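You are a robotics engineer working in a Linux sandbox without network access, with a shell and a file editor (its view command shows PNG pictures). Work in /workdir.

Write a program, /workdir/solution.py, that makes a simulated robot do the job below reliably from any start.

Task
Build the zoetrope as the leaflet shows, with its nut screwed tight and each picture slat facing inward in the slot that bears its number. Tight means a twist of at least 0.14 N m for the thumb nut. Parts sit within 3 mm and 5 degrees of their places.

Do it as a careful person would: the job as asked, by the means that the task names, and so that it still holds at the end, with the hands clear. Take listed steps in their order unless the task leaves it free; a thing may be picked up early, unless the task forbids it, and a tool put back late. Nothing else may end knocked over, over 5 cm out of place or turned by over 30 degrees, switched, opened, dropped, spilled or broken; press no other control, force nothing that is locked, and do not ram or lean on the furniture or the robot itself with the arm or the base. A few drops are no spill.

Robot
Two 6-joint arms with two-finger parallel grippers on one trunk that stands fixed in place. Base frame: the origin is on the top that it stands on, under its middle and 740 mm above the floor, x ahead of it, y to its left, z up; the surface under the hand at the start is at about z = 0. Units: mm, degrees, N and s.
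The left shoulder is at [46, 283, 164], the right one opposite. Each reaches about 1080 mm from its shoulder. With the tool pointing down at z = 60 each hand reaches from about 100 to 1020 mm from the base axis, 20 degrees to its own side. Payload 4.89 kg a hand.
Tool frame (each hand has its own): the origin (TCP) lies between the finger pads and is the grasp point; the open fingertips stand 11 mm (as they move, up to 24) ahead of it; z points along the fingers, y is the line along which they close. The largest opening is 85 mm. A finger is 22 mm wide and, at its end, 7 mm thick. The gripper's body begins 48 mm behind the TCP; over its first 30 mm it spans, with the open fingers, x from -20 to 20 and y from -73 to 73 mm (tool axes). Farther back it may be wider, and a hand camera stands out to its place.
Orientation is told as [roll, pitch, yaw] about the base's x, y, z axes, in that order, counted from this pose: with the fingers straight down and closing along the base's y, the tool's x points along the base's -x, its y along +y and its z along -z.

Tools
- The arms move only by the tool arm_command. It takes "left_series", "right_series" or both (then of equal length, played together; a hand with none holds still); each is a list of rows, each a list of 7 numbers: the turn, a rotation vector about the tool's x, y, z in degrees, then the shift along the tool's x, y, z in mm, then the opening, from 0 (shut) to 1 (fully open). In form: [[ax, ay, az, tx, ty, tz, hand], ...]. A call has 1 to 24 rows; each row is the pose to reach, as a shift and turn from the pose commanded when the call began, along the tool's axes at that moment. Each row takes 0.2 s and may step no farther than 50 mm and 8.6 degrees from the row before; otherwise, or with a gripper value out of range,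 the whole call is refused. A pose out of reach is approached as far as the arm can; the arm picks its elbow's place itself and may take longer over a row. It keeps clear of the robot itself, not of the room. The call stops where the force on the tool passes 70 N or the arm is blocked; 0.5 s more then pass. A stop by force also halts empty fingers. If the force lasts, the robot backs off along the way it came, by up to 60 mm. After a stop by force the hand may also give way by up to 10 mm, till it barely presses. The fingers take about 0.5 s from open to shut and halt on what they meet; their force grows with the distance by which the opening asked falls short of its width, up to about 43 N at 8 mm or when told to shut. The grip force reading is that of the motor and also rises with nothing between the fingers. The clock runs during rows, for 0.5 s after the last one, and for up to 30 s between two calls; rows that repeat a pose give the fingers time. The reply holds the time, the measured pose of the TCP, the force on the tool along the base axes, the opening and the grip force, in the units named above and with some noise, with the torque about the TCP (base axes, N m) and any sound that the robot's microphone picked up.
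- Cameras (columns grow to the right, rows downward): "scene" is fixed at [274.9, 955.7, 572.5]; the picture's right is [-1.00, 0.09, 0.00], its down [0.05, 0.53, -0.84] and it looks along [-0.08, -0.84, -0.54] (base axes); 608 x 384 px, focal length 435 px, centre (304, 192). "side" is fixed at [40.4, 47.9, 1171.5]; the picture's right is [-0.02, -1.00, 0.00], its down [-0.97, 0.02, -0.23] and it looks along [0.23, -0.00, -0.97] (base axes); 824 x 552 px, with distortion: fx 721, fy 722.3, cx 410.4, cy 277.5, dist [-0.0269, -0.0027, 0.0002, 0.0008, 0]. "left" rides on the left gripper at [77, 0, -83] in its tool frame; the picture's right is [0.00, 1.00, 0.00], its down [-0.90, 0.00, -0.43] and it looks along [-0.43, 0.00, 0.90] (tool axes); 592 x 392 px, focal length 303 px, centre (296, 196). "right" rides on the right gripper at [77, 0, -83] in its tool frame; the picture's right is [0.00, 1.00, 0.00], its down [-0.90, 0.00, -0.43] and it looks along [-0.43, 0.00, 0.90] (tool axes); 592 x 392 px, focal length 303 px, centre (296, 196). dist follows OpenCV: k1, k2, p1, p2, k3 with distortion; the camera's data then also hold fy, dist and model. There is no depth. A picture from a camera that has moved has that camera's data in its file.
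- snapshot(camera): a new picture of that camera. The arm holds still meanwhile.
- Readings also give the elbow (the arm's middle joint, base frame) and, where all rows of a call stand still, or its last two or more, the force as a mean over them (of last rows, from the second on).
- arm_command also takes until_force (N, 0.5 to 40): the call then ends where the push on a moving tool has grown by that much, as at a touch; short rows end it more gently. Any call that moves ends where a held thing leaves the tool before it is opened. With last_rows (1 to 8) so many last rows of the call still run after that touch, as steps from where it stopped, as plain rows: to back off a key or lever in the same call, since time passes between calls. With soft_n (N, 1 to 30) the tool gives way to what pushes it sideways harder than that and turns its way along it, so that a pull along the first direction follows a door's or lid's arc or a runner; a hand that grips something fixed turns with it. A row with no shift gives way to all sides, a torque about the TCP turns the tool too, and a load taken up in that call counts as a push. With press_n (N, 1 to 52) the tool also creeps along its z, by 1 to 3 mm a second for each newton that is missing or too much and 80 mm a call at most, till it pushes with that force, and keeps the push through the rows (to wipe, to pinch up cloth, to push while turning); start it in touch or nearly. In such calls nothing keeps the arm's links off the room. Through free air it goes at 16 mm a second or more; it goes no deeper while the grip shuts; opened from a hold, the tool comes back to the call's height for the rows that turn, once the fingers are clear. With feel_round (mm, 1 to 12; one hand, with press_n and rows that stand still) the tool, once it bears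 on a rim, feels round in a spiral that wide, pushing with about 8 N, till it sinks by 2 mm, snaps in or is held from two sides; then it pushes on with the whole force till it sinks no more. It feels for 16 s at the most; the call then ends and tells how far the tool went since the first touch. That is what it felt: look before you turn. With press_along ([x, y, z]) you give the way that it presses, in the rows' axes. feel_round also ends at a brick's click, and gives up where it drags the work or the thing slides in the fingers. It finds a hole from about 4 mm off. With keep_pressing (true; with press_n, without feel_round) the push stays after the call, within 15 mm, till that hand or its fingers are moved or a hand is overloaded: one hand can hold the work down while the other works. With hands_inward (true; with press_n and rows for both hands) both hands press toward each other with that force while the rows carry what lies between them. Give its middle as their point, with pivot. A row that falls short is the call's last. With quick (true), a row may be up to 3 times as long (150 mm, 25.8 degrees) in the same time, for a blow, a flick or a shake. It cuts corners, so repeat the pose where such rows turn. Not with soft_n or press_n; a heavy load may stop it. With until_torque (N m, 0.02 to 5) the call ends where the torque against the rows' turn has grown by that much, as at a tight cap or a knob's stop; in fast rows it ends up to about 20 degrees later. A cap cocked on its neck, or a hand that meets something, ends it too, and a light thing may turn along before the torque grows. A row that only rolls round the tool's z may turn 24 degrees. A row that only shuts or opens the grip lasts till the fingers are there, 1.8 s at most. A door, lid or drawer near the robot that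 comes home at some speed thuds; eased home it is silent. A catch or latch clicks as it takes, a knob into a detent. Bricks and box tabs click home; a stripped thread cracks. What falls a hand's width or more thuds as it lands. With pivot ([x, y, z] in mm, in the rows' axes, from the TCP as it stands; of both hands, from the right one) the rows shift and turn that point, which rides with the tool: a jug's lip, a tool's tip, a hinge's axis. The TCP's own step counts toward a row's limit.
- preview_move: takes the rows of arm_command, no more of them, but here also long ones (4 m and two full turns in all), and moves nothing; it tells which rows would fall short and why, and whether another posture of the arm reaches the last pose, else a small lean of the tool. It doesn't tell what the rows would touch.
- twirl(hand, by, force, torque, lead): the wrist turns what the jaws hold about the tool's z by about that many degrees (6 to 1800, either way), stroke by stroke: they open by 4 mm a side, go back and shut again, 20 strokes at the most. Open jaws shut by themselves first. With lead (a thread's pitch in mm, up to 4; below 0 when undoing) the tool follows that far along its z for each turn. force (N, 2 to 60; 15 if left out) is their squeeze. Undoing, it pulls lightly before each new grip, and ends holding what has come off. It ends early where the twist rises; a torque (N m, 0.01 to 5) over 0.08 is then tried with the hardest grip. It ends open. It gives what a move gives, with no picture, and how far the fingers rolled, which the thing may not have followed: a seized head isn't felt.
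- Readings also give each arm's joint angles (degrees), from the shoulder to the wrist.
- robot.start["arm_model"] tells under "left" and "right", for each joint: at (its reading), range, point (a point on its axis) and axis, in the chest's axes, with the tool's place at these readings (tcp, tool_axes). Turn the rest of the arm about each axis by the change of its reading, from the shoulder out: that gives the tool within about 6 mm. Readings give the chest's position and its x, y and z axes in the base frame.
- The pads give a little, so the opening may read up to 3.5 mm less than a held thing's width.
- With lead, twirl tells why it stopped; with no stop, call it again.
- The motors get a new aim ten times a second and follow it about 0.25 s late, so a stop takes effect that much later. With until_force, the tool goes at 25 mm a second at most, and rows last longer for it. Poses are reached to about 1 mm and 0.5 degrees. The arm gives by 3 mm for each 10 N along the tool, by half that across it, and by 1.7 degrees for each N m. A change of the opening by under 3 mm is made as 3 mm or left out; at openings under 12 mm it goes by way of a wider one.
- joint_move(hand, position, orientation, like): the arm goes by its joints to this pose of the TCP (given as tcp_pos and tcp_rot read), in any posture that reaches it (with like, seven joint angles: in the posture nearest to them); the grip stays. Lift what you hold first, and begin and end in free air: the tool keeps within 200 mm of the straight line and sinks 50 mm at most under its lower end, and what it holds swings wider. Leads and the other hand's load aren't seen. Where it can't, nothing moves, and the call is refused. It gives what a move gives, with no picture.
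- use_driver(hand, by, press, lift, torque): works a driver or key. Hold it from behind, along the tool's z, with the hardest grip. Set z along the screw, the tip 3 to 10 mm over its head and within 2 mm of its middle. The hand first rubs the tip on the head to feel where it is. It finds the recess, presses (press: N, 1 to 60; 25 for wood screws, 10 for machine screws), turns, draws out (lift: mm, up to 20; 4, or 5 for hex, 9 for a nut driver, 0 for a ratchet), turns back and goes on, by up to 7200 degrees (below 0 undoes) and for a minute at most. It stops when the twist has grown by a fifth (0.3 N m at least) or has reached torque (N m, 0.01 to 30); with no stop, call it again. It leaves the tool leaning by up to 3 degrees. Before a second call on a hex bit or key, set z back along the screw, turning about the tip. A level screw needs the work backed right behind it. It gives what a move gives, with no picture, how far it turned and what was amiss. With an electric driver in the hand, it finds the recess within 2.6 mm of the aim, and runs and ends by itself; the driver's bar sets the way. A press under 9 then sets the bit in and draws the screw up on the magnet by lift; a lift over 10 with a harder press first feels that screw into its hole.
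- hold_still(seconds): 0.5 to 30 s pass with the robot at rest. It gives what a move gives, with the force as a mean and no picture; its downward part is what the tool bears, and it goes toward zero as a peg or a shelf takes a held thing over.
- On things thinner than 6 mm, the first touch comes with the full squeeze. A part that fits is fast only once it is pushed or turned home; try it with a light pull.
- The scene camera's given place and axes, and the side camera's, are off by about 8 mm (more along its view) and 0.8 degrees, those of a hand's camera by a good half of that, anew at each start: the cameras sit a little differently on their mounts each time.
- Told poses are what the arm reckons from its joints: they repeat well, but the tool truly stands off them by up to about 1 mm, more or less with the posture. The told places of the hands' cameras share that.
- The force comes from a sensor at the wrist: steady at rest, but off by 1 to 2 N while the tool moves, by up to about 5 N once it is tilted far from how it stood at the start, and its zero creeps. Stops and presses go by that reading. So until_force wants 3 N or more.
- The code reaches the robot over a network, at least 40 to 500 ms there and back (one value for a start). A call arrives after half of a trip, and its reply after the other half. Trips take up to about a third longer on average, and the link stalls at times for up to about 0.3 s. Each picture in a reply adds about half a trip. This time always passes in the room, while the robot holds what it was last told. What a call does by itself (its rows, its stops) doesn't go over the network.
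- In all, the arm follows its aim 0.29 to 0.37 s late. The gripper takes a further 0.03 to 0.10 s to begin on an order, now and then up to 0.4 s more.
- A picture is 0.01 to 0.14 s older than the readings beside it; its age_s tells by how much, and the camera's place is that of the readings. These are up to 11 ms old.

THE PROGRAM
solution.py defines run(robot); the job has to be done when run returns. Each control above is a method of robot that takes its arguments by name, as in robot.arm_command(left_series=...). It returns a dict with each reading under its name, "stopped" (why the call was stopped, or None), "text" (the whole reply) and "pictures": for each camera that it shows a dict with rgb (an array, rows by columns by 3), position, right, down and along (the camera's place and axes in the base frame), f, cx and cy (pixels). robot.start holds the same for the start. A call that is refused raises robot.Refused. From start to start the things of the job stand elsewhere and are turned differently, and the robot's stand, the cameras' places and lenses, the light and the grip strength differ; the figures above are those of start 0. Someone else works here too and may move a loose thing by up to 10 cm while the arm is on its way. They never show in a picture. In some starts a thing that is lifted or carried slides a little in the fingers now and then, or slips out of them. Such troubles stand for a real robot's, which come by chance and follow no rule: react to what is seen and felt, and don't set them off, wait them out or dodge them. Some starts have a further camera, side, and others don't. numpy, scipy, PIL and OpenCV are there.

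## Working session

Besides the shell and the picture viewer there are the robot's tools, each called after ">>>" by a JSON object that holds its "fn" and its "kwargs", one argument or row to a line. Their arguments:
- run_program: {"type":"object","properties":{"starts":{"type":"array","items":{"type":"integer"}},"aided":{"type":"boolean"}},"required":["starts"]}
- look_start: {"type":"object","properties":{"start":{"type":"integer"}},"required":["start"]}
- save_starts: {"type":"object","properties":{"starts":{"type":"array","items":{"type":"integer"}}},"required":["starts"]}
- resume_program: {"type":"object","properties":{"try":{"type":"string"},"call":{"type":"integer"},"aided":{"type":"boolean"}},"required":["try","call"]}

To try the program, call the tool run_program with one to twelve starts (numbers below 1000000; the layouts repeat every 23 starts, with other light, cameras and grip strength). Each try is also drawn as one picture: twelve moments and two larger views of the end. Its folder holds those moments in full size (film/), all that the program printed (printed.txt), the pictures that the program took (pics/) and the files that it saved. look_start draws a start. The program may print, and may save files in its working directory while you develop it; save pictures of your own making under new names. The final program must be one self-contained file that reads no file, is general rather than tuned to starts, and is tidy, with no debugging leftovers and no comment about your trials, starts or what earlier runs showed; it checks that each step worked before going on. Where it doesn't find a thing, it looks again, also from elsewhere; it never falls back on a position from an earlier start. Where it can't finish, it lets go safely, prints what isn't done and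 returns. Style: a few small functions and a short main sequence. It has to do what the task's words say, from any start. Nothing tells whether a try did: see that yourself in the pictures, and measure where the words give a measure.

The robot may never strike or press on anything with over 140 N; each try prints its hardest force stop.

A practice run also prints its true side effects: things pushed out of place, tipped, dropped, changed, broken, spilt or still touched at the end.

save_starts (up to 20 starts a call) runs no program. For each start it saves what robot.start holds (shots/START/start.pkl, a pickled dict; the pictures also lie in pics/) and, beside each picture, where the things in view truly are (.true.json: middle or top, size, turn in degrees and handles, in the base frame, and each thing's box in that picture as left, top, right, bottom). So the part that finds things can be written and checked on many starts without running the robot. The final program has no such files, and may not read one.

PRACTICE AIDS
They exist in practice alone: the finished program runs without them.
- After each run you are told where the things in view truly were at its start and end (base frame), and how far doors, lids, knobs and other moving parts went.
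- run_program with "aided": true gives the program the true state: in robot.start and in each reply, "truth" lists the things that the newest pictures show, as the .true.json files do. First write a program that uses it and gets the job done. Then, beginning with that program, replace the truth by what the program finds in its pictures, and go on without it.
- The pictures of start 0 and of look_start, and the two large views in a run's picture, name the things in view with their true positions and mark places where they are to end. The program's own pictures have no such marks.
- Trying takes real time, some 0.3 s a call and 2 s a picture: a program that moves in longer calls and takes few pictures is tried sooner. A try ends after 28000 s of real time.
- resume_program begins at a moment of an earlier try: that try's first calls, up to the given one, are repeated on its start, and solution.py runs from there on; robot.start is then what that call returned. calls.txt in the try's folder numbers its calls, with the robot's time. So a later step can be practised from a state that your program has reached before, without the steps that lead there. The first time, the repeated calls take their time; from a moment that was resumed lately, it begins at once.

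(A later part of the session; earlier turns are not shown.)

View /workdir/v/a.png

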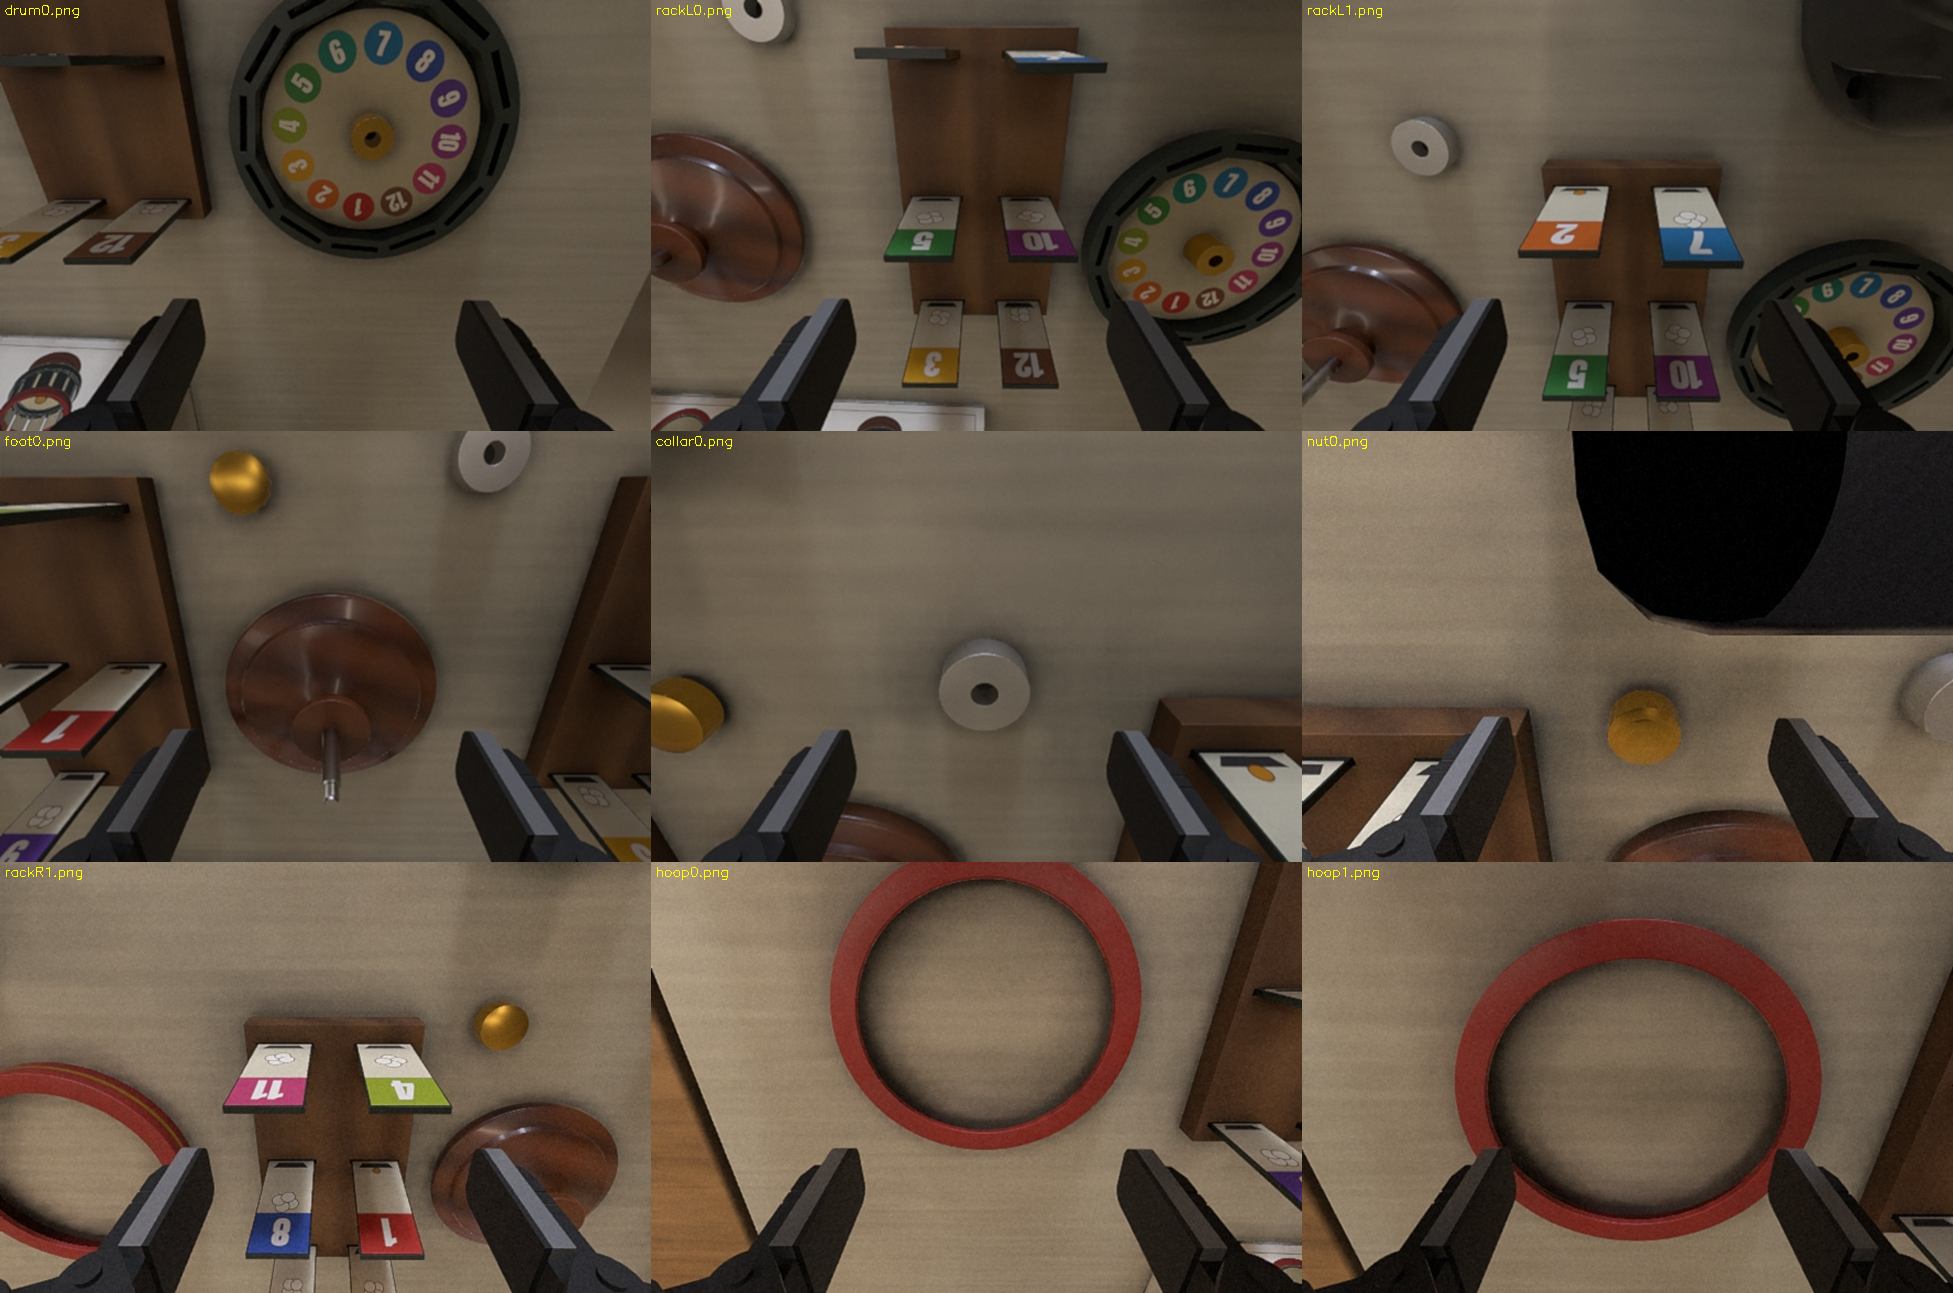

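View /workdir/runs/002_start0/film.png

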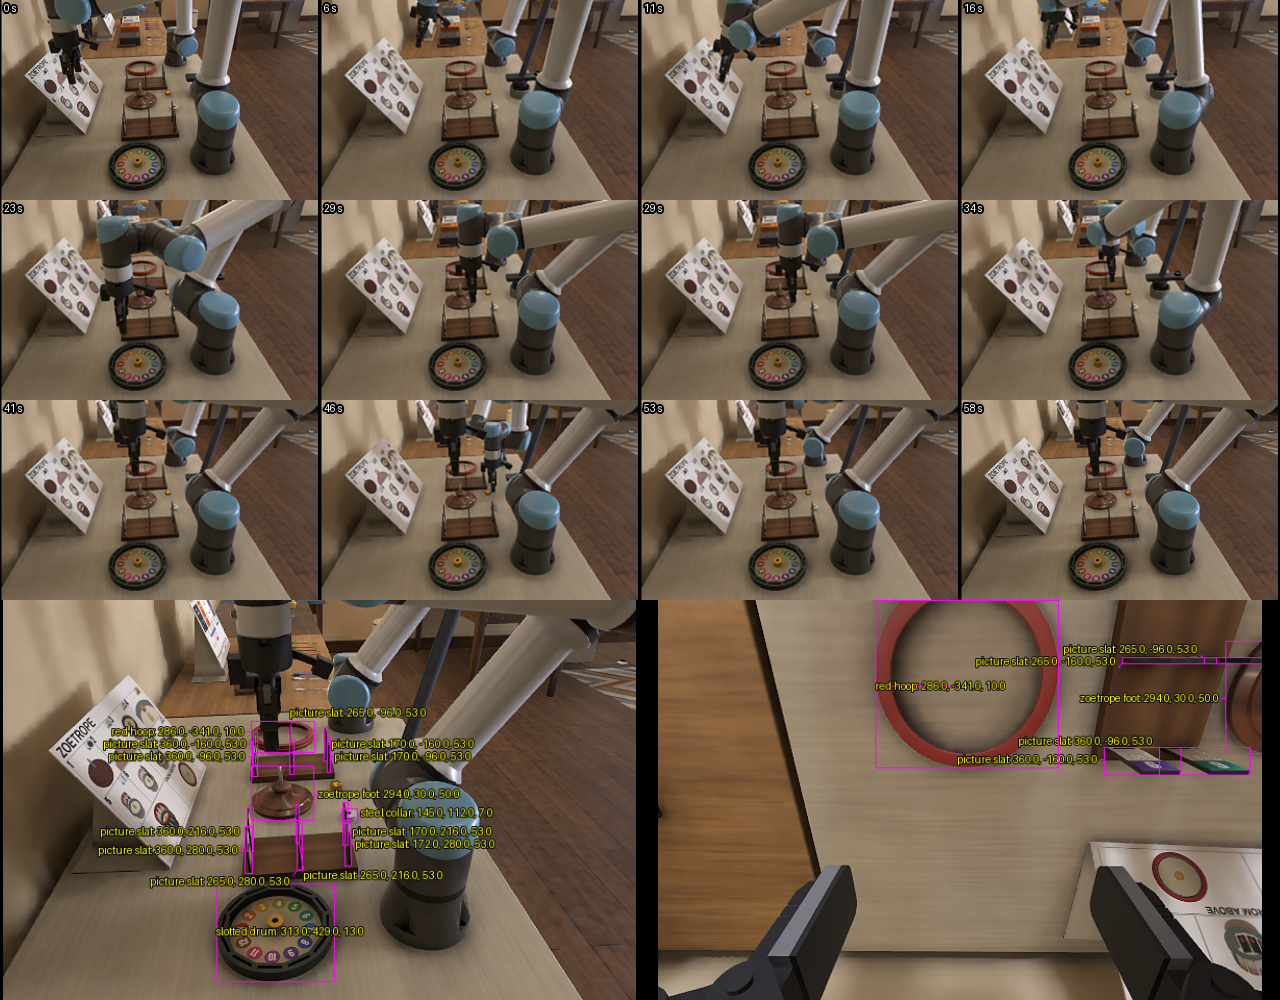

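```bash
cd /workdir; d=runs/002_start0; python3 - <<'E'
import cv2,numpy as np
d='/workdir/runs/002_start0/'
def crop(f,x0,y0,x1,y1,s,g=1.0):
    im=cv2.imread(f)[y0:y1,x0:x1];im=(255*(im/255.)**g).astype(np.uint8)
    return cv2.resize(im,(s,s),interpolation=cv2.INTER_CUBIC)
print(cv2.imread(d+'film/04_23s.png').shape)
a=[crop(d+'film/04_23s.png',230,130,450,350,600),crop(d+'drum0.png',200,0,480,280,600,0.55),crop(d+'foot0.png',200,140,410,350,600,0.7),
crop('/workdir/shots/7/pics/000_scene.png',100,100,340,340,600),crop('/workdir/shots/9/pics/000_scene.png',180,160,410,384,600,0.7),crop('/workdir/shots/3/pics/000_scene.png',160,150,390,380,600,0.8)]
cv2.imwrite('/workdir/v/a.png',np.vstack([np.hstack(a[:3]),np.hstack(a[3:])]))
E
grep -n "stop s" $d/printed.txt | cut -c1-80; tail -5 $d/printed.txt | cut -c1-200
```

```text
(400, 640, 3)
34:left t 23.4 cmd [330. 429. 140.] got [343.4, 402.3, 170.1] [-0.5, 0.2, -0.5] 
35:left t 25.1 cmd [330. 429.  70.] got [341.8, 403.3, 159.9] [-0.6, 0.3, -0.7] 
36:left t 26.7 cmd [330. 429. 300.] got [341.7, 403.1, 164.2] [-0.6, 0.3, -0.8] 
right t 47.9 cmd [140. -20. 200.] got [139.4, -20.4, 199.6] [0.1, 0.0, 0.0] F [0.0, 0.1, -0.6] T [-0.01, -0.01, -0.01] gap 85.2 0.1 J [59.5, -11.1, 0.0, 121.9, 110.9, 90.0, 59.5] stop None []
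right t 49.7 cmd [ 170. -128.  150.] got [169.4, -127.9, 149.9] [0.2, 0.1, 0.0] F [-0.3, 0.1, 0.4] T [-0.03, -0.05, 0.01] gap 85.2 0.1 J [43.9, -24.7, 0.0, 138.6, 114.0, 89.8, 43.9] stop None []
right t 52.6 cmd [ 300. -341.  150.] got [299.4, -340.5, 149.3] [0.2, 0.1, 0.0] F [0.2, 0.8, 0.4] T [-0.12, 0.01, 0.01] gap 85.2 0.0 J [-13.9, -38.4, 0.0, 144.0, 105.5, 89.8, -14.0] stop None []
right t 54.6 cmd [ 230. -341.   50.] got [264.0, -341.0, 98.3] [0.0, -0.1, 0.0] F [0.0, 0.4, 0.9] T [-0.05, -0.01, 0.0] gap 85.2 0.1 J [-16.6, -44.6, 0.0, 153.4, 108.8, 90.0, -16.6] stop None []
right t 57.3 cmd [ 300. -341.  250.] got [333.9, -341.0, 298.4] [0.0, 0.0, 0.0] F [-0.1, 0.1, 0.0] T [-0.03, -0.02, -0.01] gap 85.2 0.0 J [-12.0, -34.3, 0.0, 120.6, 86.3, 90.0, -12.0] stop None []
```

View /workdir/v/a.png

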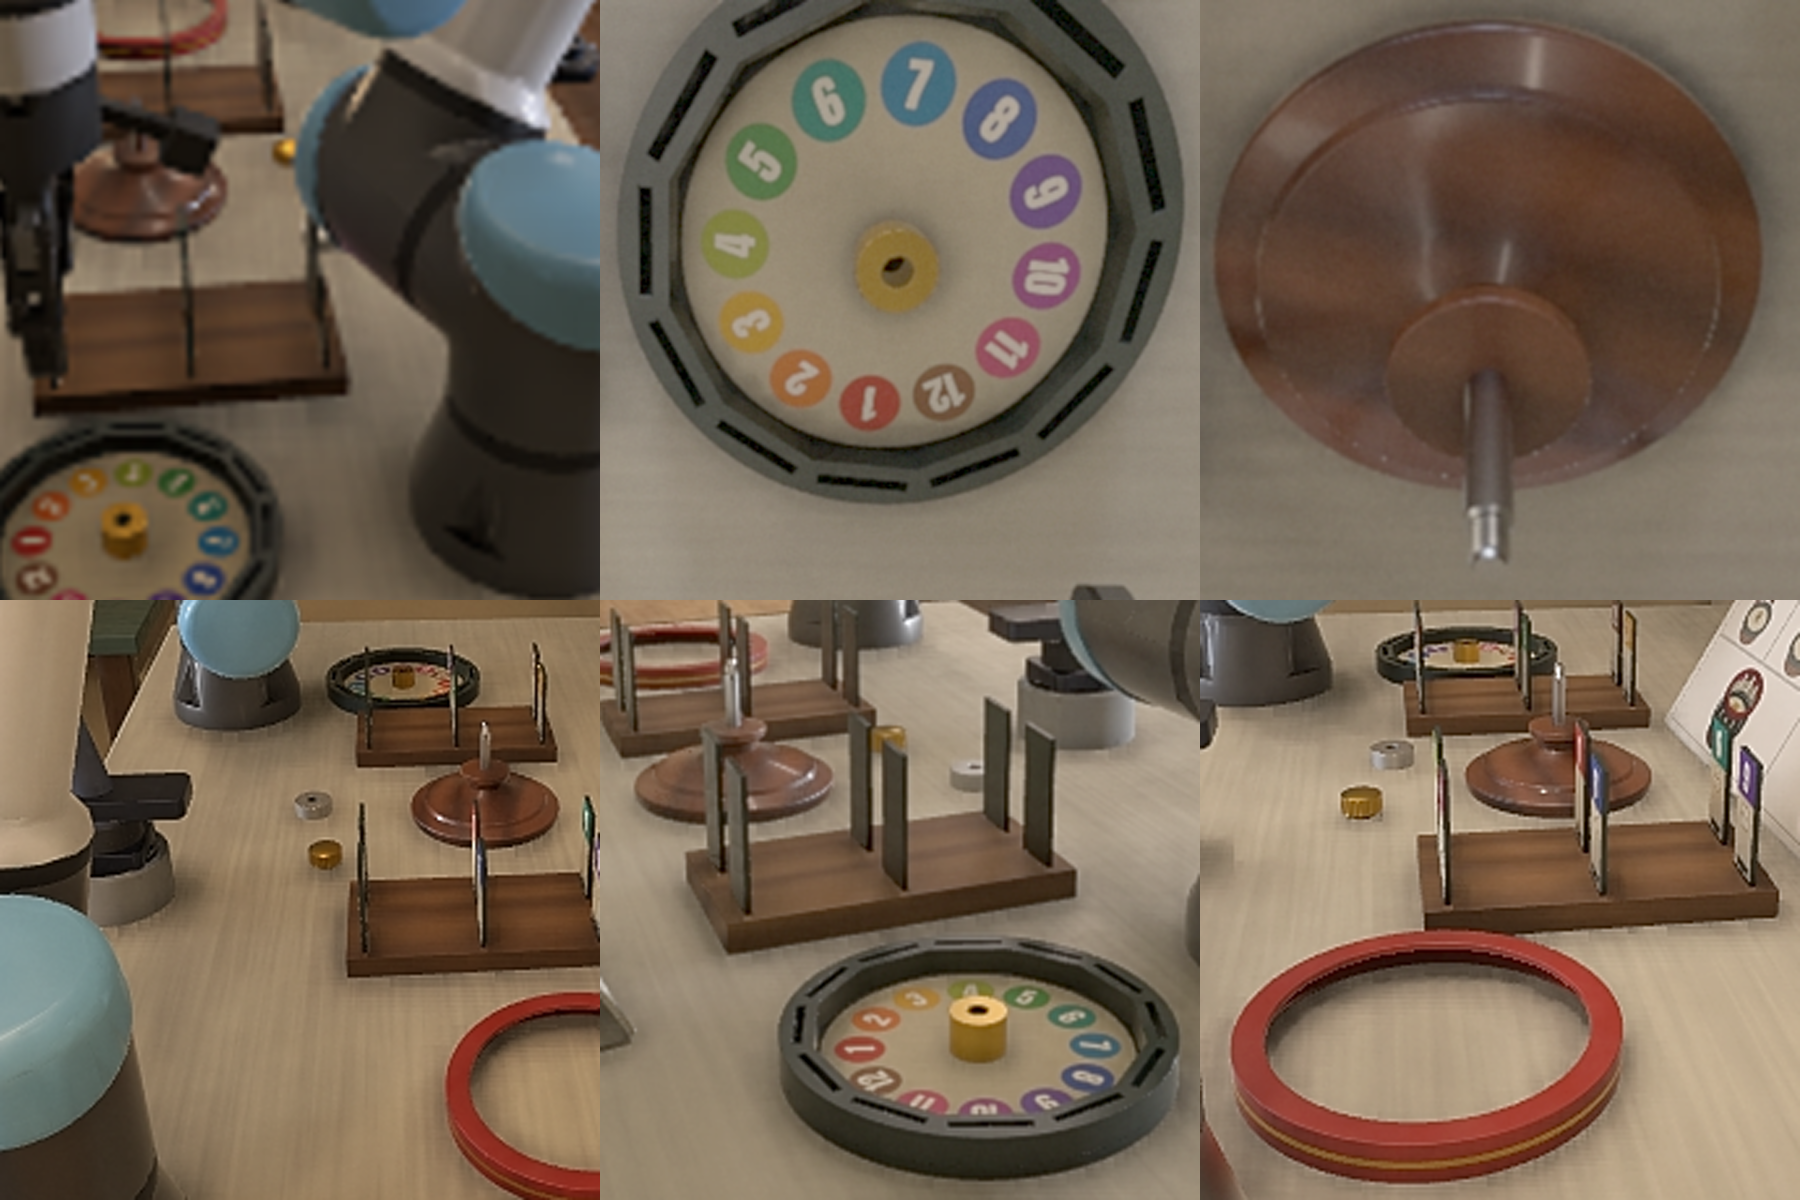

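```bash
cd /workdir; cat > lib1.py <<'E'
import numpy as np, cv2, pickle
from scipy.spatial.transform import Rotation as Rot
R0=np.diag([-1.,1,-1])
def rpy(r=0,p=0,y=0): return Rot.from_euler('xyz',[r,p,y],degrees=True).as_matrix()@R0
def mat(q): return rpy(q[5],q[4],q[3])
class Arm:
    """pose q = x,y,z,yaw(unwrapped),pitch,roll"""
    def __init__(s,robot,name):
        s.r=robot;s.n=name;s.q=np.zeros(6);s.sync(robot.start);s.g=robot.start[name+'_finger_gap']
        if robot.start[name+'_grasp_force']>5: s.g=0
    def meas(s,o=None):
        o=o or s.o
        r,p,y=o[s.n+'_tcp_rot'];J=o[s.n+'_joint angles']
        est=(J[6]-J[0]) if s.n=='left' else (J[0]-J[6])
        return np.array([*o[s.n+'_tcp_pos'],y+360*round((est-y)/360),p,r])
    def sync(s,o):
        s.o=o;s.q=s.meas()
    def rows(s,poses):
        R=mat(s.q)
        return [[*map(float,Rot.from_matrix(R.T@mat(q)).as_rotvec(degrees=True)),*map(float,R.T@(q[:3]-s.q[:3])),float(min(1,s.g/85))] for q in poses]
    def tgt(s,x=None,y=None,z=None,yaw=None,pitch=None,roll=None):
        return np.array([a if a is not None else b for a,b in zip((x,y,z,yaw,pitch,roll),s.q)],float)
    def go(s,x=None,y=None,z=None,yaw=None,pitch=None,roll=None,g=None,step=45,hold=0,v=True,**kw):
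        q=s.tgt(x,y,z,yaw,pitch,roll)
        if g is not None: s.g=g
        d=q-s.q;n=int(max(1,np.ceil(np.linalg.norm(d[:3])/step),np.ceil(np.linalg.norm(d[3:])/8)))
        poses=[s.q+d*k/n for k in range(1,n+1)];poses+=[poses[-1]]*hold
        while poses:
            part,poses=poses[:24],poses[24:]
            o=s.r.arm_command(**{s.n+'_series':s.rows(part)},**kw);s.o=o;s.q=part[-1].copy()
            if v or o['stopped']: s.show(o)
            if o['stopped'] or 'press_n' in kw or np.linalg.norm(s.meas()[:3]-s.q[:3])>6: s.sync(o);break
        return o
    def preview(s,*qs):
        o=s.r.preview_move(**{s.n+'_series':s.rows([np.array(list(q)+[0]*(6-len(q)),float) for q in qs])});print('PREVIEW',s.n,qs,o['text'][:500]);return o
    def show(s,o):
        n=s.n;f=lambda a,k=1:' '.join(f'{x:.{k}f}' for x in a)
        std=('left','right','chest','t:')
        extra=[l for l in o['text'].split('\n') if not l.startswith(std)]
        print(n[0],o['t'],'cmd',f(s.q[:5]),'| got',f(s.meas(o)),'| F',f(o[n+'_ft_force']),'| T',f(o[n+'_wrist_torque'],2),'| gap',o[n+'_finger_gap'],o[n+'_grasp_force'],'| J1',o[n+'_joint angles'][0],extra or '')
    def snap(s,tag,cam=None):
        o=s.r.snapshot(camera=cam or s.n);pic=o['pictures'][cam or s.n];s.o=o
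        cv2.imwrite(tag+'.png',pic['rgb'][...,::-1]);pickle.dump((pic,{k:v for k,v in o.items() if k!='pictures'}),open(tag+'.pkl','wb'))
        return o
def truth(o,*names):
    for t in o.get('truth',[]):
        if not names or any(n in t['name'] for n in names): print('   truth',t['name'],t['centre'],'yaw',t['yaw'],'tilt',t['tilt'],t['foot_top_z'])
E
cat lib1.py > solution.py; cat >> solution.py <<'E'
def run(robot):
    L,R=Arm(robot,'left'),Arm(robot,'right')
    L.go(400,280,330);R.go(400,-250,330)
    for q in [(170,280,88,90),(170,280,88,-90),(170,280,88,-90,20),(170,280,88,-90,-20),(170,216,88,-90),(220,330,88,-90),(220,330,88,90),(257,464,22,-70,35),(242,505,22,-70,35),(275,514,22,-60,30),(313,429,22,-70,30)]:
        L.preview(q)
    for q in [(170,280,88,90),(220,330,88,90),(410,330,88,90),(203+88,-257,20,90),(266,-344+88,20,0),(266+88,-344,20,90)]:
        R.preview(q)
    for i,y in enumerate([200,120,30]):
        L.go(520,y,215,0,-25,v=False);L.go(575,y,165,0,-25,hold=2);L.snap(f'leaf{i}');L.go(520,y,215,0,-25,v=False)
    L.go(400,280,300,0,0)
    for i,q in enumerate([(313,429,140,-70,35),(313,429,70,-70,35),(313,429,90,-100,35),(313,429,90,-45,45),(313,429,110,-120,45)]):
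        L.go(*q,hold=2);L.snap(f'drum{i}');L.show(L.o)
    L.go(z=250);L.go(330,200,250,-70,25)
    for i,q in enumerate([(294,30,160,-60,0),(294,30,160,30,0),(294,30,160,120,0),(294,30,160,-150,0),(294,30,160,-150,40),(314,30,130,0,-25)]):
        L.go(*q,hold=2);L.snap(f'foot{i}');L.show(L.o)
    L.go(z=250);L.go(350,200,300,0,0)
    for k in range(3): L.go(x=L.q[0]+0.3);
    for k in range(3): L.go(y=L.q[1]+0.3,hold=2);
E
```

```text
(no output)
```

>>> {"fn": "run_program", "kwargs": {
  "starts": [0],
  "aided": true
}}

```text
start 0: the program crashed; ended at 32 s after 34 calls; force stops 0; side effects: none; picture: runs/003_start0/film.png
truly, at the start (base frame, mm): zoetrope foot middle [294.0, 30.0, 50.0], turned -105.0 degrees; steel collar middle [145.0, 112.0, 7.0], turned -75.0 degrees; slotted drum middle [313.0, 429.0, 13.0], turned -96.0 degrees; picture slat middle [265.0, -96.0, 53.0], turned -90.0 degrees; picture slat middle [170.0, 216.0, 53.0], turned -90.0 degrees; picture slat middle [360.0, 216.0, 53.0], turned -90.0 degrees; picture slat middle [170.0, -96.0, 53.0], turned -90.0 degrees; picture slat middle [265.0, 216.0, 53.0], turned -90.0 degrees; picture slat middle [360.0, -96.0, 53.0], turned -90.0 degrees; picture slat middle [170.0, 280.0, 53.0], turned -90.0 degrees; picture slat middle [265.0, -160.0, 53.0], turned -90.0 degrees; picture slat middle [360.0, -160.0, 53.0], turned -90.0 degrees; picture slat middle [265.0, 280.0, 53.0], turned -90.0 degrees; picture slat middle [170.0, -160.0, 53.0], turned -90.0 degrees; picture slat middle [360.0, 280.0, 53.0], turned -90.0 degrees; red hoop middle [286.0, -341.0, 10.0], turned -62.0 degrees
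truly, at the end (base frame, mm): zoetrope foot middle [294.0, 30.0, 50.0], turned -105.0 degrees; steel collar middle [145.0, 112.0, 7.0], turned -75.0 degrees; slotted drum middle [313.0, 429.0, 13.0], turned -96.0 degrees; picture slat middle [265.0, -96.0, 53.0], turned -90.0 degrees; picture slat middle [170.0, 216.0, 53.0], turned -90.0 degrees; picture slat middle [360.0, 216.0, 53.0], turned -90.0 degrees; picture slat middle [170.0, -96.0, 53.0], turned -90.0 degrees; picture slat middle [265.0, 216.0, 53.0], turned -90.0 degrees; picture slat middle [360.0, -96.0, 53.0], turned -90.0 degrees; picture slat middle [170.0, 280.0, 53.0], turned -90.0 degrees; picture slat middle [265.0, -160.0, 53.0], turned -90.0 degrees; picture slat middle [360.0, -160.0, 53.0], turned -90.0 degrees; picture slat middle [265.0, 280.0, 53.0], turned -90.0 degrees; picture slat middle [170.0, -160.0, 53.0], turned -90.0 degrees; picture slat middle [360.0, 280.0, 53.0], turned -90.0 degrees; red hoop middle [286.0, -341.0, 10.0], turned -62.0 degrees
ere; it does with the tool turned by [-4.0, 12.0, 9.0] degrees about the base axes)
PREVIEW left ((242, 505, 22, -70, 35),) left hand would fall short: row 1 (row 1: the arm would meet the robot's body; short by 42.0 mm and 8.0 degrees; another posture of the arm reaches the last pose)
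PREVIEW left ((275, 514, 22, -60, 30),) every row is in reach
PREVIEW left ((313, 429, 22, -70, 30),) every row is in reach
PREVIEW right ((170, 280, 88, 90),) right hand would fall short: row 1 (row 1: the arm would meet the other arm; short by 83.0 mm and 12.0 degrees; no clear posture reaches the last pose from here)
PREVIEW right ((220, 330, 88, 90),) every row is in reach
PREVIEW right ((410, 330, 88, 90),) right hand would fall short: row 1 (row 1: the arm would meet the other arm; short by 180.0 mm and 26.0 degrees; no clear posture reaches the last pose from here; it does with the tool turned by [0.0, -30.0, 0.0] degrees about the base axes)
PREVIEW right ((291, -257, 20, 90),) every row is in reach
PREVIEW right ((266, -256, 20, 0),) every row is in reach
PREVIEW right ((354, -344, 20, 90),) every row is in reach
l 13.1 cmd 575.0 200.0 165.0 0.0 -25.0 | got 574.6 199.8 165.1 0.2 -24.8 0.0 | F 0.0 -0.5 -0.1 | T 0.09 0.00 0.05 | gap 85.2 0.0 | J1 11.4 
l 18.2 cmd 575.0 120.0 165.0 0.0 -25.0 | got 574.6 120.2 164.6 0.2 -24.8 0.0 | F -0.7 -0.3 0.2 | T 0.05 -0.06 0.06 | gap 85.2 0.0 | J1 20.8 
l 23.3 cmd 575.0 30.0 165.0 0.0 -25.0 | got 574.7 30.4 164.3 0.2 -24.8 0.0 | F 0.2 -0.7 0.1 | T 0.09 0.03 0.08 | gap 85.2 0.0 | J1 29.7 
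l 27.8 cmd 400.0 280.0 300.0 0.0 0.0 | got 399.5 279.5 300.0 -0.2 -0.2 -0.1 | F -0.3 -0.6 0.1 | T 0.08 -0.02 0.02 | gap 85.2 0.0 | J1 1.0 
l 31.1 cmd 313.0 429.0 140.0 -70.0 35.0 | got 312.4 428.6 140.6 -70.0 35.2 -0.1 | F -0.1 -0.6 -1.5 | T 0.18 -0.01 -0.04 | gap 85.2 0.1 | J1 -2.2 
Traceback (most recent call last):
  File "solution.py", line 59, in run
    L.go(*q,hold=2);L.snap(f'drum{i}');L.show(L.o)
                                       ~~~~~~^^^^^
  File "solution.py", line 40, in show
    print(n[0],o['t'],'cmd',f(s.q[:5]),'| got',f(s.meas(o)),'| F',f(o[n+'_ft_force']),'| T',f(o[n+'_wrist_torque'],2),'| gap',o[n+'_finger_gap'],o[n+'_grasp_force'],'| J1',o[n+'_joint angles'][0],extra or '')
               ~^^^^^
KeyError: 't'
```

```bash
cd /workdir; d=runs/003_start0; grep PREVIEW $d/printed.txt | head -8 | cut -c1-330; python3 - <<'E'
import cv2,numpy as np,pickle
d='/workdir/runs/003_start0/'
print(pickle.load(open(d+'leaf0.pkl','rb'))[1].keys())
ims=[cv2.resize((255*(cv2.imread(d+f'leaf{i}.png')[::-1,::-1][120:340,130:460]/255.)**0.7).astype(np.uint8),None,fx=2.7,fy=2.7,interpolation=cv2.INTER_CUBIC) for i in range(3)]
ims.append(cv2.resize(cv2.imread(d+'drum0.png'),(ims[0].shape[1],ims[0].shape[0])))
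cv2.imwrite('/workdir/v/leaf.png',np.vstack([np.hstack(ims[:2]),np.hstack(ims[2:])]))
E
```

```text
PREVIEW left ((170, 280, 88, 90),) left hand would fall short: row 1 (row 1: the arm would meet the robot's body; short by 68.0 mm and 18.0 degrees; no clear posture reaches the last pose from here; it does with the tool turned by [15.0, 0.0, 0.0] degrees about the base axes)
PREVIEW left ((170, 280, 88, -90),) left hand would fall short: row 1 (row 1: the arm would meet the robot's body; short by 67.0 mm and 18.0 degrees; no clear posture reaches the last pose from here; it does with the tool turned by [15.0, 0.0, 0.0] degrees about the base axes)
PREVIEW left ((170, 280, 88, -90, 20),) every row is in reach
PREVIEW left ((170, 280, 88, -90, -20),) left hand would fall short: row 1 (row 1: the arm would meet the robot's body; short by 111.0 mm and 31.0 degrees; no clear posture reaches the last pose from here)
PREVIEW left ((170, 216, 88, -90),) every row is in reach
PREVIEW left ((220, 330, 88, -90),) left hand would fall short: row 1 (row 1: the arm would meet the robot's body; short by 47.0 mm and 14.0 degrees; no clear posture reaches the last pose from here; it does with the tool turned by [11.0, 11.0, 0.0] degrees about the base axes)
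PREVIEW left ((220, 330, 88, 90),) left hand would fall short: row 1 (row 1: the arm would meet the robot's body; short by 42.0 mm and 12.0 degrees; no clear posture reaches the last pose from here; it does with the tool turned by [11.0, 11.0, 0.0] degrees about the base axes)
PREVIEW left ((257, 464, 22, -70, 35),) left hand would fall short: row 1 (row 1: the arm would meet the robot's body; short by 12.0 mm and 2.0 degrees; no clear posture reaches the last pose from here; it does with the tool turned by [-4.0, 12.0, 9.0] degrees about the base axes)
dict_keys(['stopped', 'text', 'taken', 'truth'])
```

View /workdir/v/leaf.png

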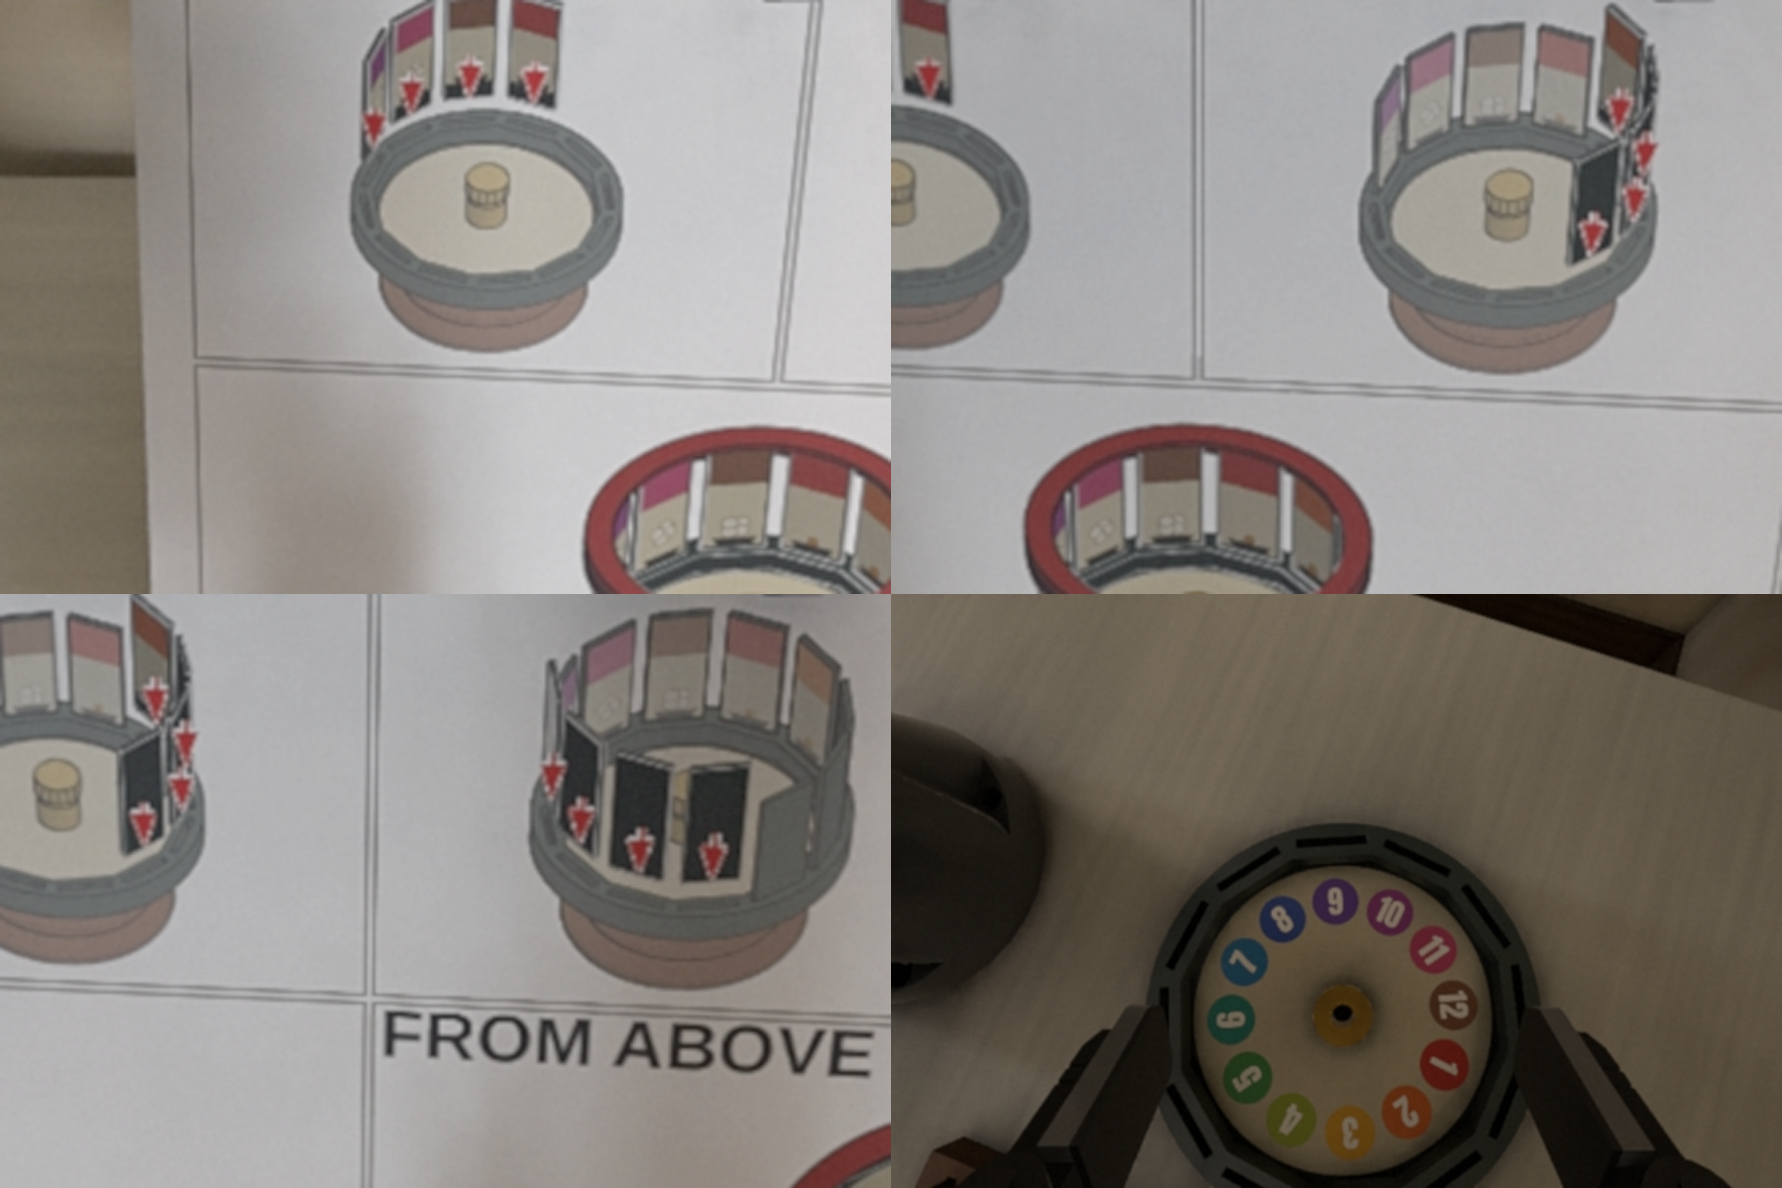

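```bash
cd /workdir; python3 - <<'E'
s=open('lib1.py').read()
s=s.replace("pic=o['pictures'][cam or s.n];s.o=o","pic=o['pictures'][cam or s.n]")
s=s.replace("pickle.dump((pic,{k:v for k,v in o.items() if k!='pictures'})","pickle.dump((pic,{**{k:v for k,v in s.o.items() if k!='pictures'},'truth':o.get('truth')})")
open('lib1.py','w').write(s)
E
cat lib1.py > solution.py; cat >> solution.py <<'E'
def run(robot):
    L,R=Arm(robot,'left'),Arm(robot,'right')
    L.go(400,280,330);R.go(400,-250,330)
    for i,q in enumerate([(313,429,140,-70,35),(313,429,70,-70,35),(313,429,90,-100,35),(313,429,90,-45,45),(313,429,110,-120,45),(340,370,130,-70,0),(340,370,130,-160,0),(340,370,130,20,0),(340,370,130,-115,0)]):
        L.go(*q,hold=2);L.snap(f'drum{i}')
    L.go(z=250);L.go(330,200,250,-70,25)
    for i,q in enumerate([(294,30,160,-60,0),(294,30,160,30,0),(294,30,160,120,0),(294,30,160,-150,0),(294,30,160,-150,40),(314,30,135,0,-25)]):
        L.go(*q,hold=2);L.snap(f'foot{i}')
    L.go(z=250);L.go(350,200,300,0,0)
    for k in range(3): L.go(x=L.q[0]+0.3);
    for k in range(3): L.go(y=L.q[1]+0.3,hold=2);
    L.go(170,110,200,-180)
    for i,q in enumerate([(165,100,80,-180,0),(165,100,80,-135,0),(165,100,80,-90,0),(145,112,50,-180,0)]):
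        L.go(*q,hold=2);L.snap(f'collar{i}')
    for g in (60,45,30,15,0):
        L.go(g=g,hold=3);L.snap(f'fing{g}')
E
```

```text
(no output)
```

>>> {"fn": "run_program", "kwargs": {
  "starts": [0],
  "aided": true
}}

```text
start 0: the program ran to its end; ended at 117 s after 63 calls; force stops 0; side effects: none; picture: runs/004_start0/film.png
truly, at the start (base frame, mm): zoetrope foot middle [294.0, 30.0, 50.0], turned -105.0 degrees; steel collar middle [145.0, 112.0, 7.0], turned -75.0 degrees; slotted drum middle [313.0, 429.0, 13.0], turned -96.0 degrees; picture slat middle [265.0, -96.0, 53.0], turned -90.0 degrees; picture slat middle [170.0, 216.0, 53.0], turned -90.0 degrees; picture slat middle [360.0, 216.0, 53.0], turned -90.0 degrees; picture slat middle [170.0, -96.0, 53.0], turned -90.0 degrees; picture slat middle [265.0, 216.0, 53.0], turned -90.0 degrees; picture slat middle [360.0, -96.0, 53.0], turned -90.0 degrees; picture slat middle [170.0, 280.0, 53.0], turned -90.0 degrees; picture slat middle [265.0, -160.0, 53.0], turned -90.0 degrees; picture slat middle [360.0, -160.0, 53.0], turned -90.0 degrees; picture slat middle [265.0, 280.0, 53.0], turned -90.0 degrees; picture slat middle [170.0, -160.0, 53.0], turned -90.0 degrees; picture slat middle [360.0, 280.0, 53.0], turned -90.0 degrees; red hoop middle [286.0, -341.0, 10.0], turned -62.0 degrees
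truly, at the end (base frame, mm): zoetrope foot middle [294.0, 30.0, 50.0], turned -105.0 degrees; steel collar middle [145.0, 112.0, 7.0], turned -75.0 degrees; slotted drum middle [313.0, 429.0, 13.0], turned -96.0 degrees; picture slat middle [265.0, -96.0, 53.0], turned -90.0 degrees; picture slat middle [170.0, 216.0, 53.0], turned -90.0 degrees; picture slat middle [360.0, 216.0, 53.0], turned -90.0 degrees; picture slat middle [170.0, -96.0, 53.0], turned -90.0 degrees; picture slat middle [265.0, 216.0, 53.0], turned -90.0 degrees; picture slat middle [360.0, -96.0, 53.0], turned -90.0 degrees; picture slat middle [170.0, 280.0, 53.0], turned -90.0 degrees; picture slat middle [265.0, -160.0, 53.0], turned -90.0 degrees; picture slat middle [360.0, -160.0, 53.0], turned -90.0 degrees; picture slat middle [265.0, 280.0, 53.0], turned -90.0 degrees; picture slat middle [170.0, -160.0, 53.0], turned -90.0 degrees; picture slat middle [360.0, 280.0, 53.0], turned -90.0 degrees; red hoop middle [286.0, -341.0, 10.0], turned -62.0 degrees
0 250.0 0.0 -25.0 | got 313.7 30.8 250.7 0.2 -25.0 -0.2 | F 0.9 -0.7 0.2 | T 0.12 0.11 0.03 | gap 85.2 0.1 | J1 50.0 
l 77.3 cmd 350.0 200.0 300.0 0.0 0.0 | got 349.5 200.1 300.6 -0.3 -0.1 -0.3 | F -0.2 -0.2 0.3 | T 0.03 -0.01 0.01 | gap 85.2 0.1 | J1 15.4 
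l 78.5 cmd 350.3 200.0 300.0 0.0 0.0 | got 350.6 200.1 300.4 -0.3 0.0 -0.1 | F -0.5 -0.2 -0.2 | T 0.03 -0.05 0.01 | gap 85.2 0.1 | J1 15.5 
l 79.6 cmd 350.6 200.0 300.0 0.0 0.0 | got 350.6 200.1 300.4 -0.3 0.0 -0.1 | F -0.4 -0.4 -0.1 | T 0.06 -0.03 0.00 | gap 85.2 0.1 | J1 15.5 
l 80.7 cmd 350.9 200.0 300.0 0.0 0.0 | got 350.6 200.1 300.4 -0.3 0.0 -0.1 | F -0.5 -0.4 0.0 | T 0.06 -0.04 0.01 | gap 85.2 0.0 | J1 15.5 
l 82.3 cmd 350.9 200.3 300.0 0.0 0.0 | got 350.6 200.1 300.4 -0.3 0.0 -0.1 | F -0.8 -0.2 0.0 | T 0.02 -0.09 0.00 | gap 85.2 0.0 | J1 15.5 
l 83.9 cmd 350.9 200.6 300.0 0.0 0.0 | got 351.3 200.9 300.5 -0.3 0.0 -0.1 | F -0.3 -0.1 -0.4 | T 0.01 -0.02 -0.01 | gap 85.2 0.1 | J1 15.4 
l 85.4 cmd 350.9 200.9 300.0 0.0 0.0 | got 351.3 200.9 300.5 -0.3 0.0 -0.1 | F -0.3 -0.3 0.0 | T 0.03 -0.01 0.00 | gap 85.2 0.1 | J1 15.4 
l 91.0 cmd 170.0 110.0 200.0 -180.0 0.0 | got 169.7 110.4 201.3 -180.0 -0.2 0.1 | F 0.0 0.0 0.4 | T 0.01 -0.01 0.00 | gap 85.2 0.0 | J1 46.2 
l 93.1 cmd 165.0 100.0 80.0 -180.0 0.0 | got 165.0 100.4 81.1 -179.9 0.0 0.3 | F -0.1 -0.2 0.5 | T 0.00 -0.01 0.03 | gap 85.2 0.0 | J1 48.2 
l 96.2 cmd 165.0 100.0 80.0 -135.0 0.0 | got 165.0 100.4 81.0 -135.2 0.0 0.3 | F -0.7 0.3 0.6 | T -0.03 -0.07 0.01 | gap 85.2 0.1 | J1 48.4 
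l 99.4 cmd 165.0 100.0 80.0 -90.0 0.0 | got 165.0 100.3 81.0 -90.1 0.0 0.4 | F -0.1 0.0 0.2 | T -0.01 0.01 0.03 | gap 85.2 0.1 | J1 48.6 
l 103.7 cmd 145.0 112.0 50.0 -180.0 0.0 | got 145.1 111.3 50.5 -179.9 0.0 0.2 | F -0.1 -0.2 0.0 | T 0.04 0.01 0.02 | gap 85.2 0.0 | J1 49.7 
l 106.2 cmd 145.0 112.0 50.0 -180.0 0.0 | got 145.1 111.4 50.5 -179.8 0.0 0.2 | F 0.1 -0.4 0.5 | T 0.07 0.05 0.02 | gap 60.5 0.1 | J1 49.7 
l 108.7 cmd 145.0 112.0 50.0 -180.0 0.0 | got 145.1 111.3 50.5 -179.8 0.0 0.2 | F 0.2 -0.1 0.3 | T 0.03 0.06 0.02 | gap 45.2 0.1 | J1 49.7 
l 111.1 cmd 145.0 112.0 50.0 -180.0 0.0 | got 145.1 111.3 50.5 -179.8 0.0 0.2 | F -0.1 -0.4 0.5 | T 0.06 0.01 0.02 | gap 30.4 0.0 | J1 49.7 
l 113.6 cmd 145.0 112.0 50.0 -180.0 0.0 | got 145.1 111.3 50.5 -179.8 0.0 0.2 | F 0.0 -0.2 0.2 | T 0.04 0.02 0.02 | gap 15.2 0.0 | J1 49.7 
l 116.1 cmd 145.0 112.0 50.0 -180.0 0.0 | got 145.1 111.4 50.5 -179.8 0.0 0.2 | F 0.0 -0.2 0.3 | T 0.05 0.02 0.02 | gap 0.0 30.7 | J1 49.7
```

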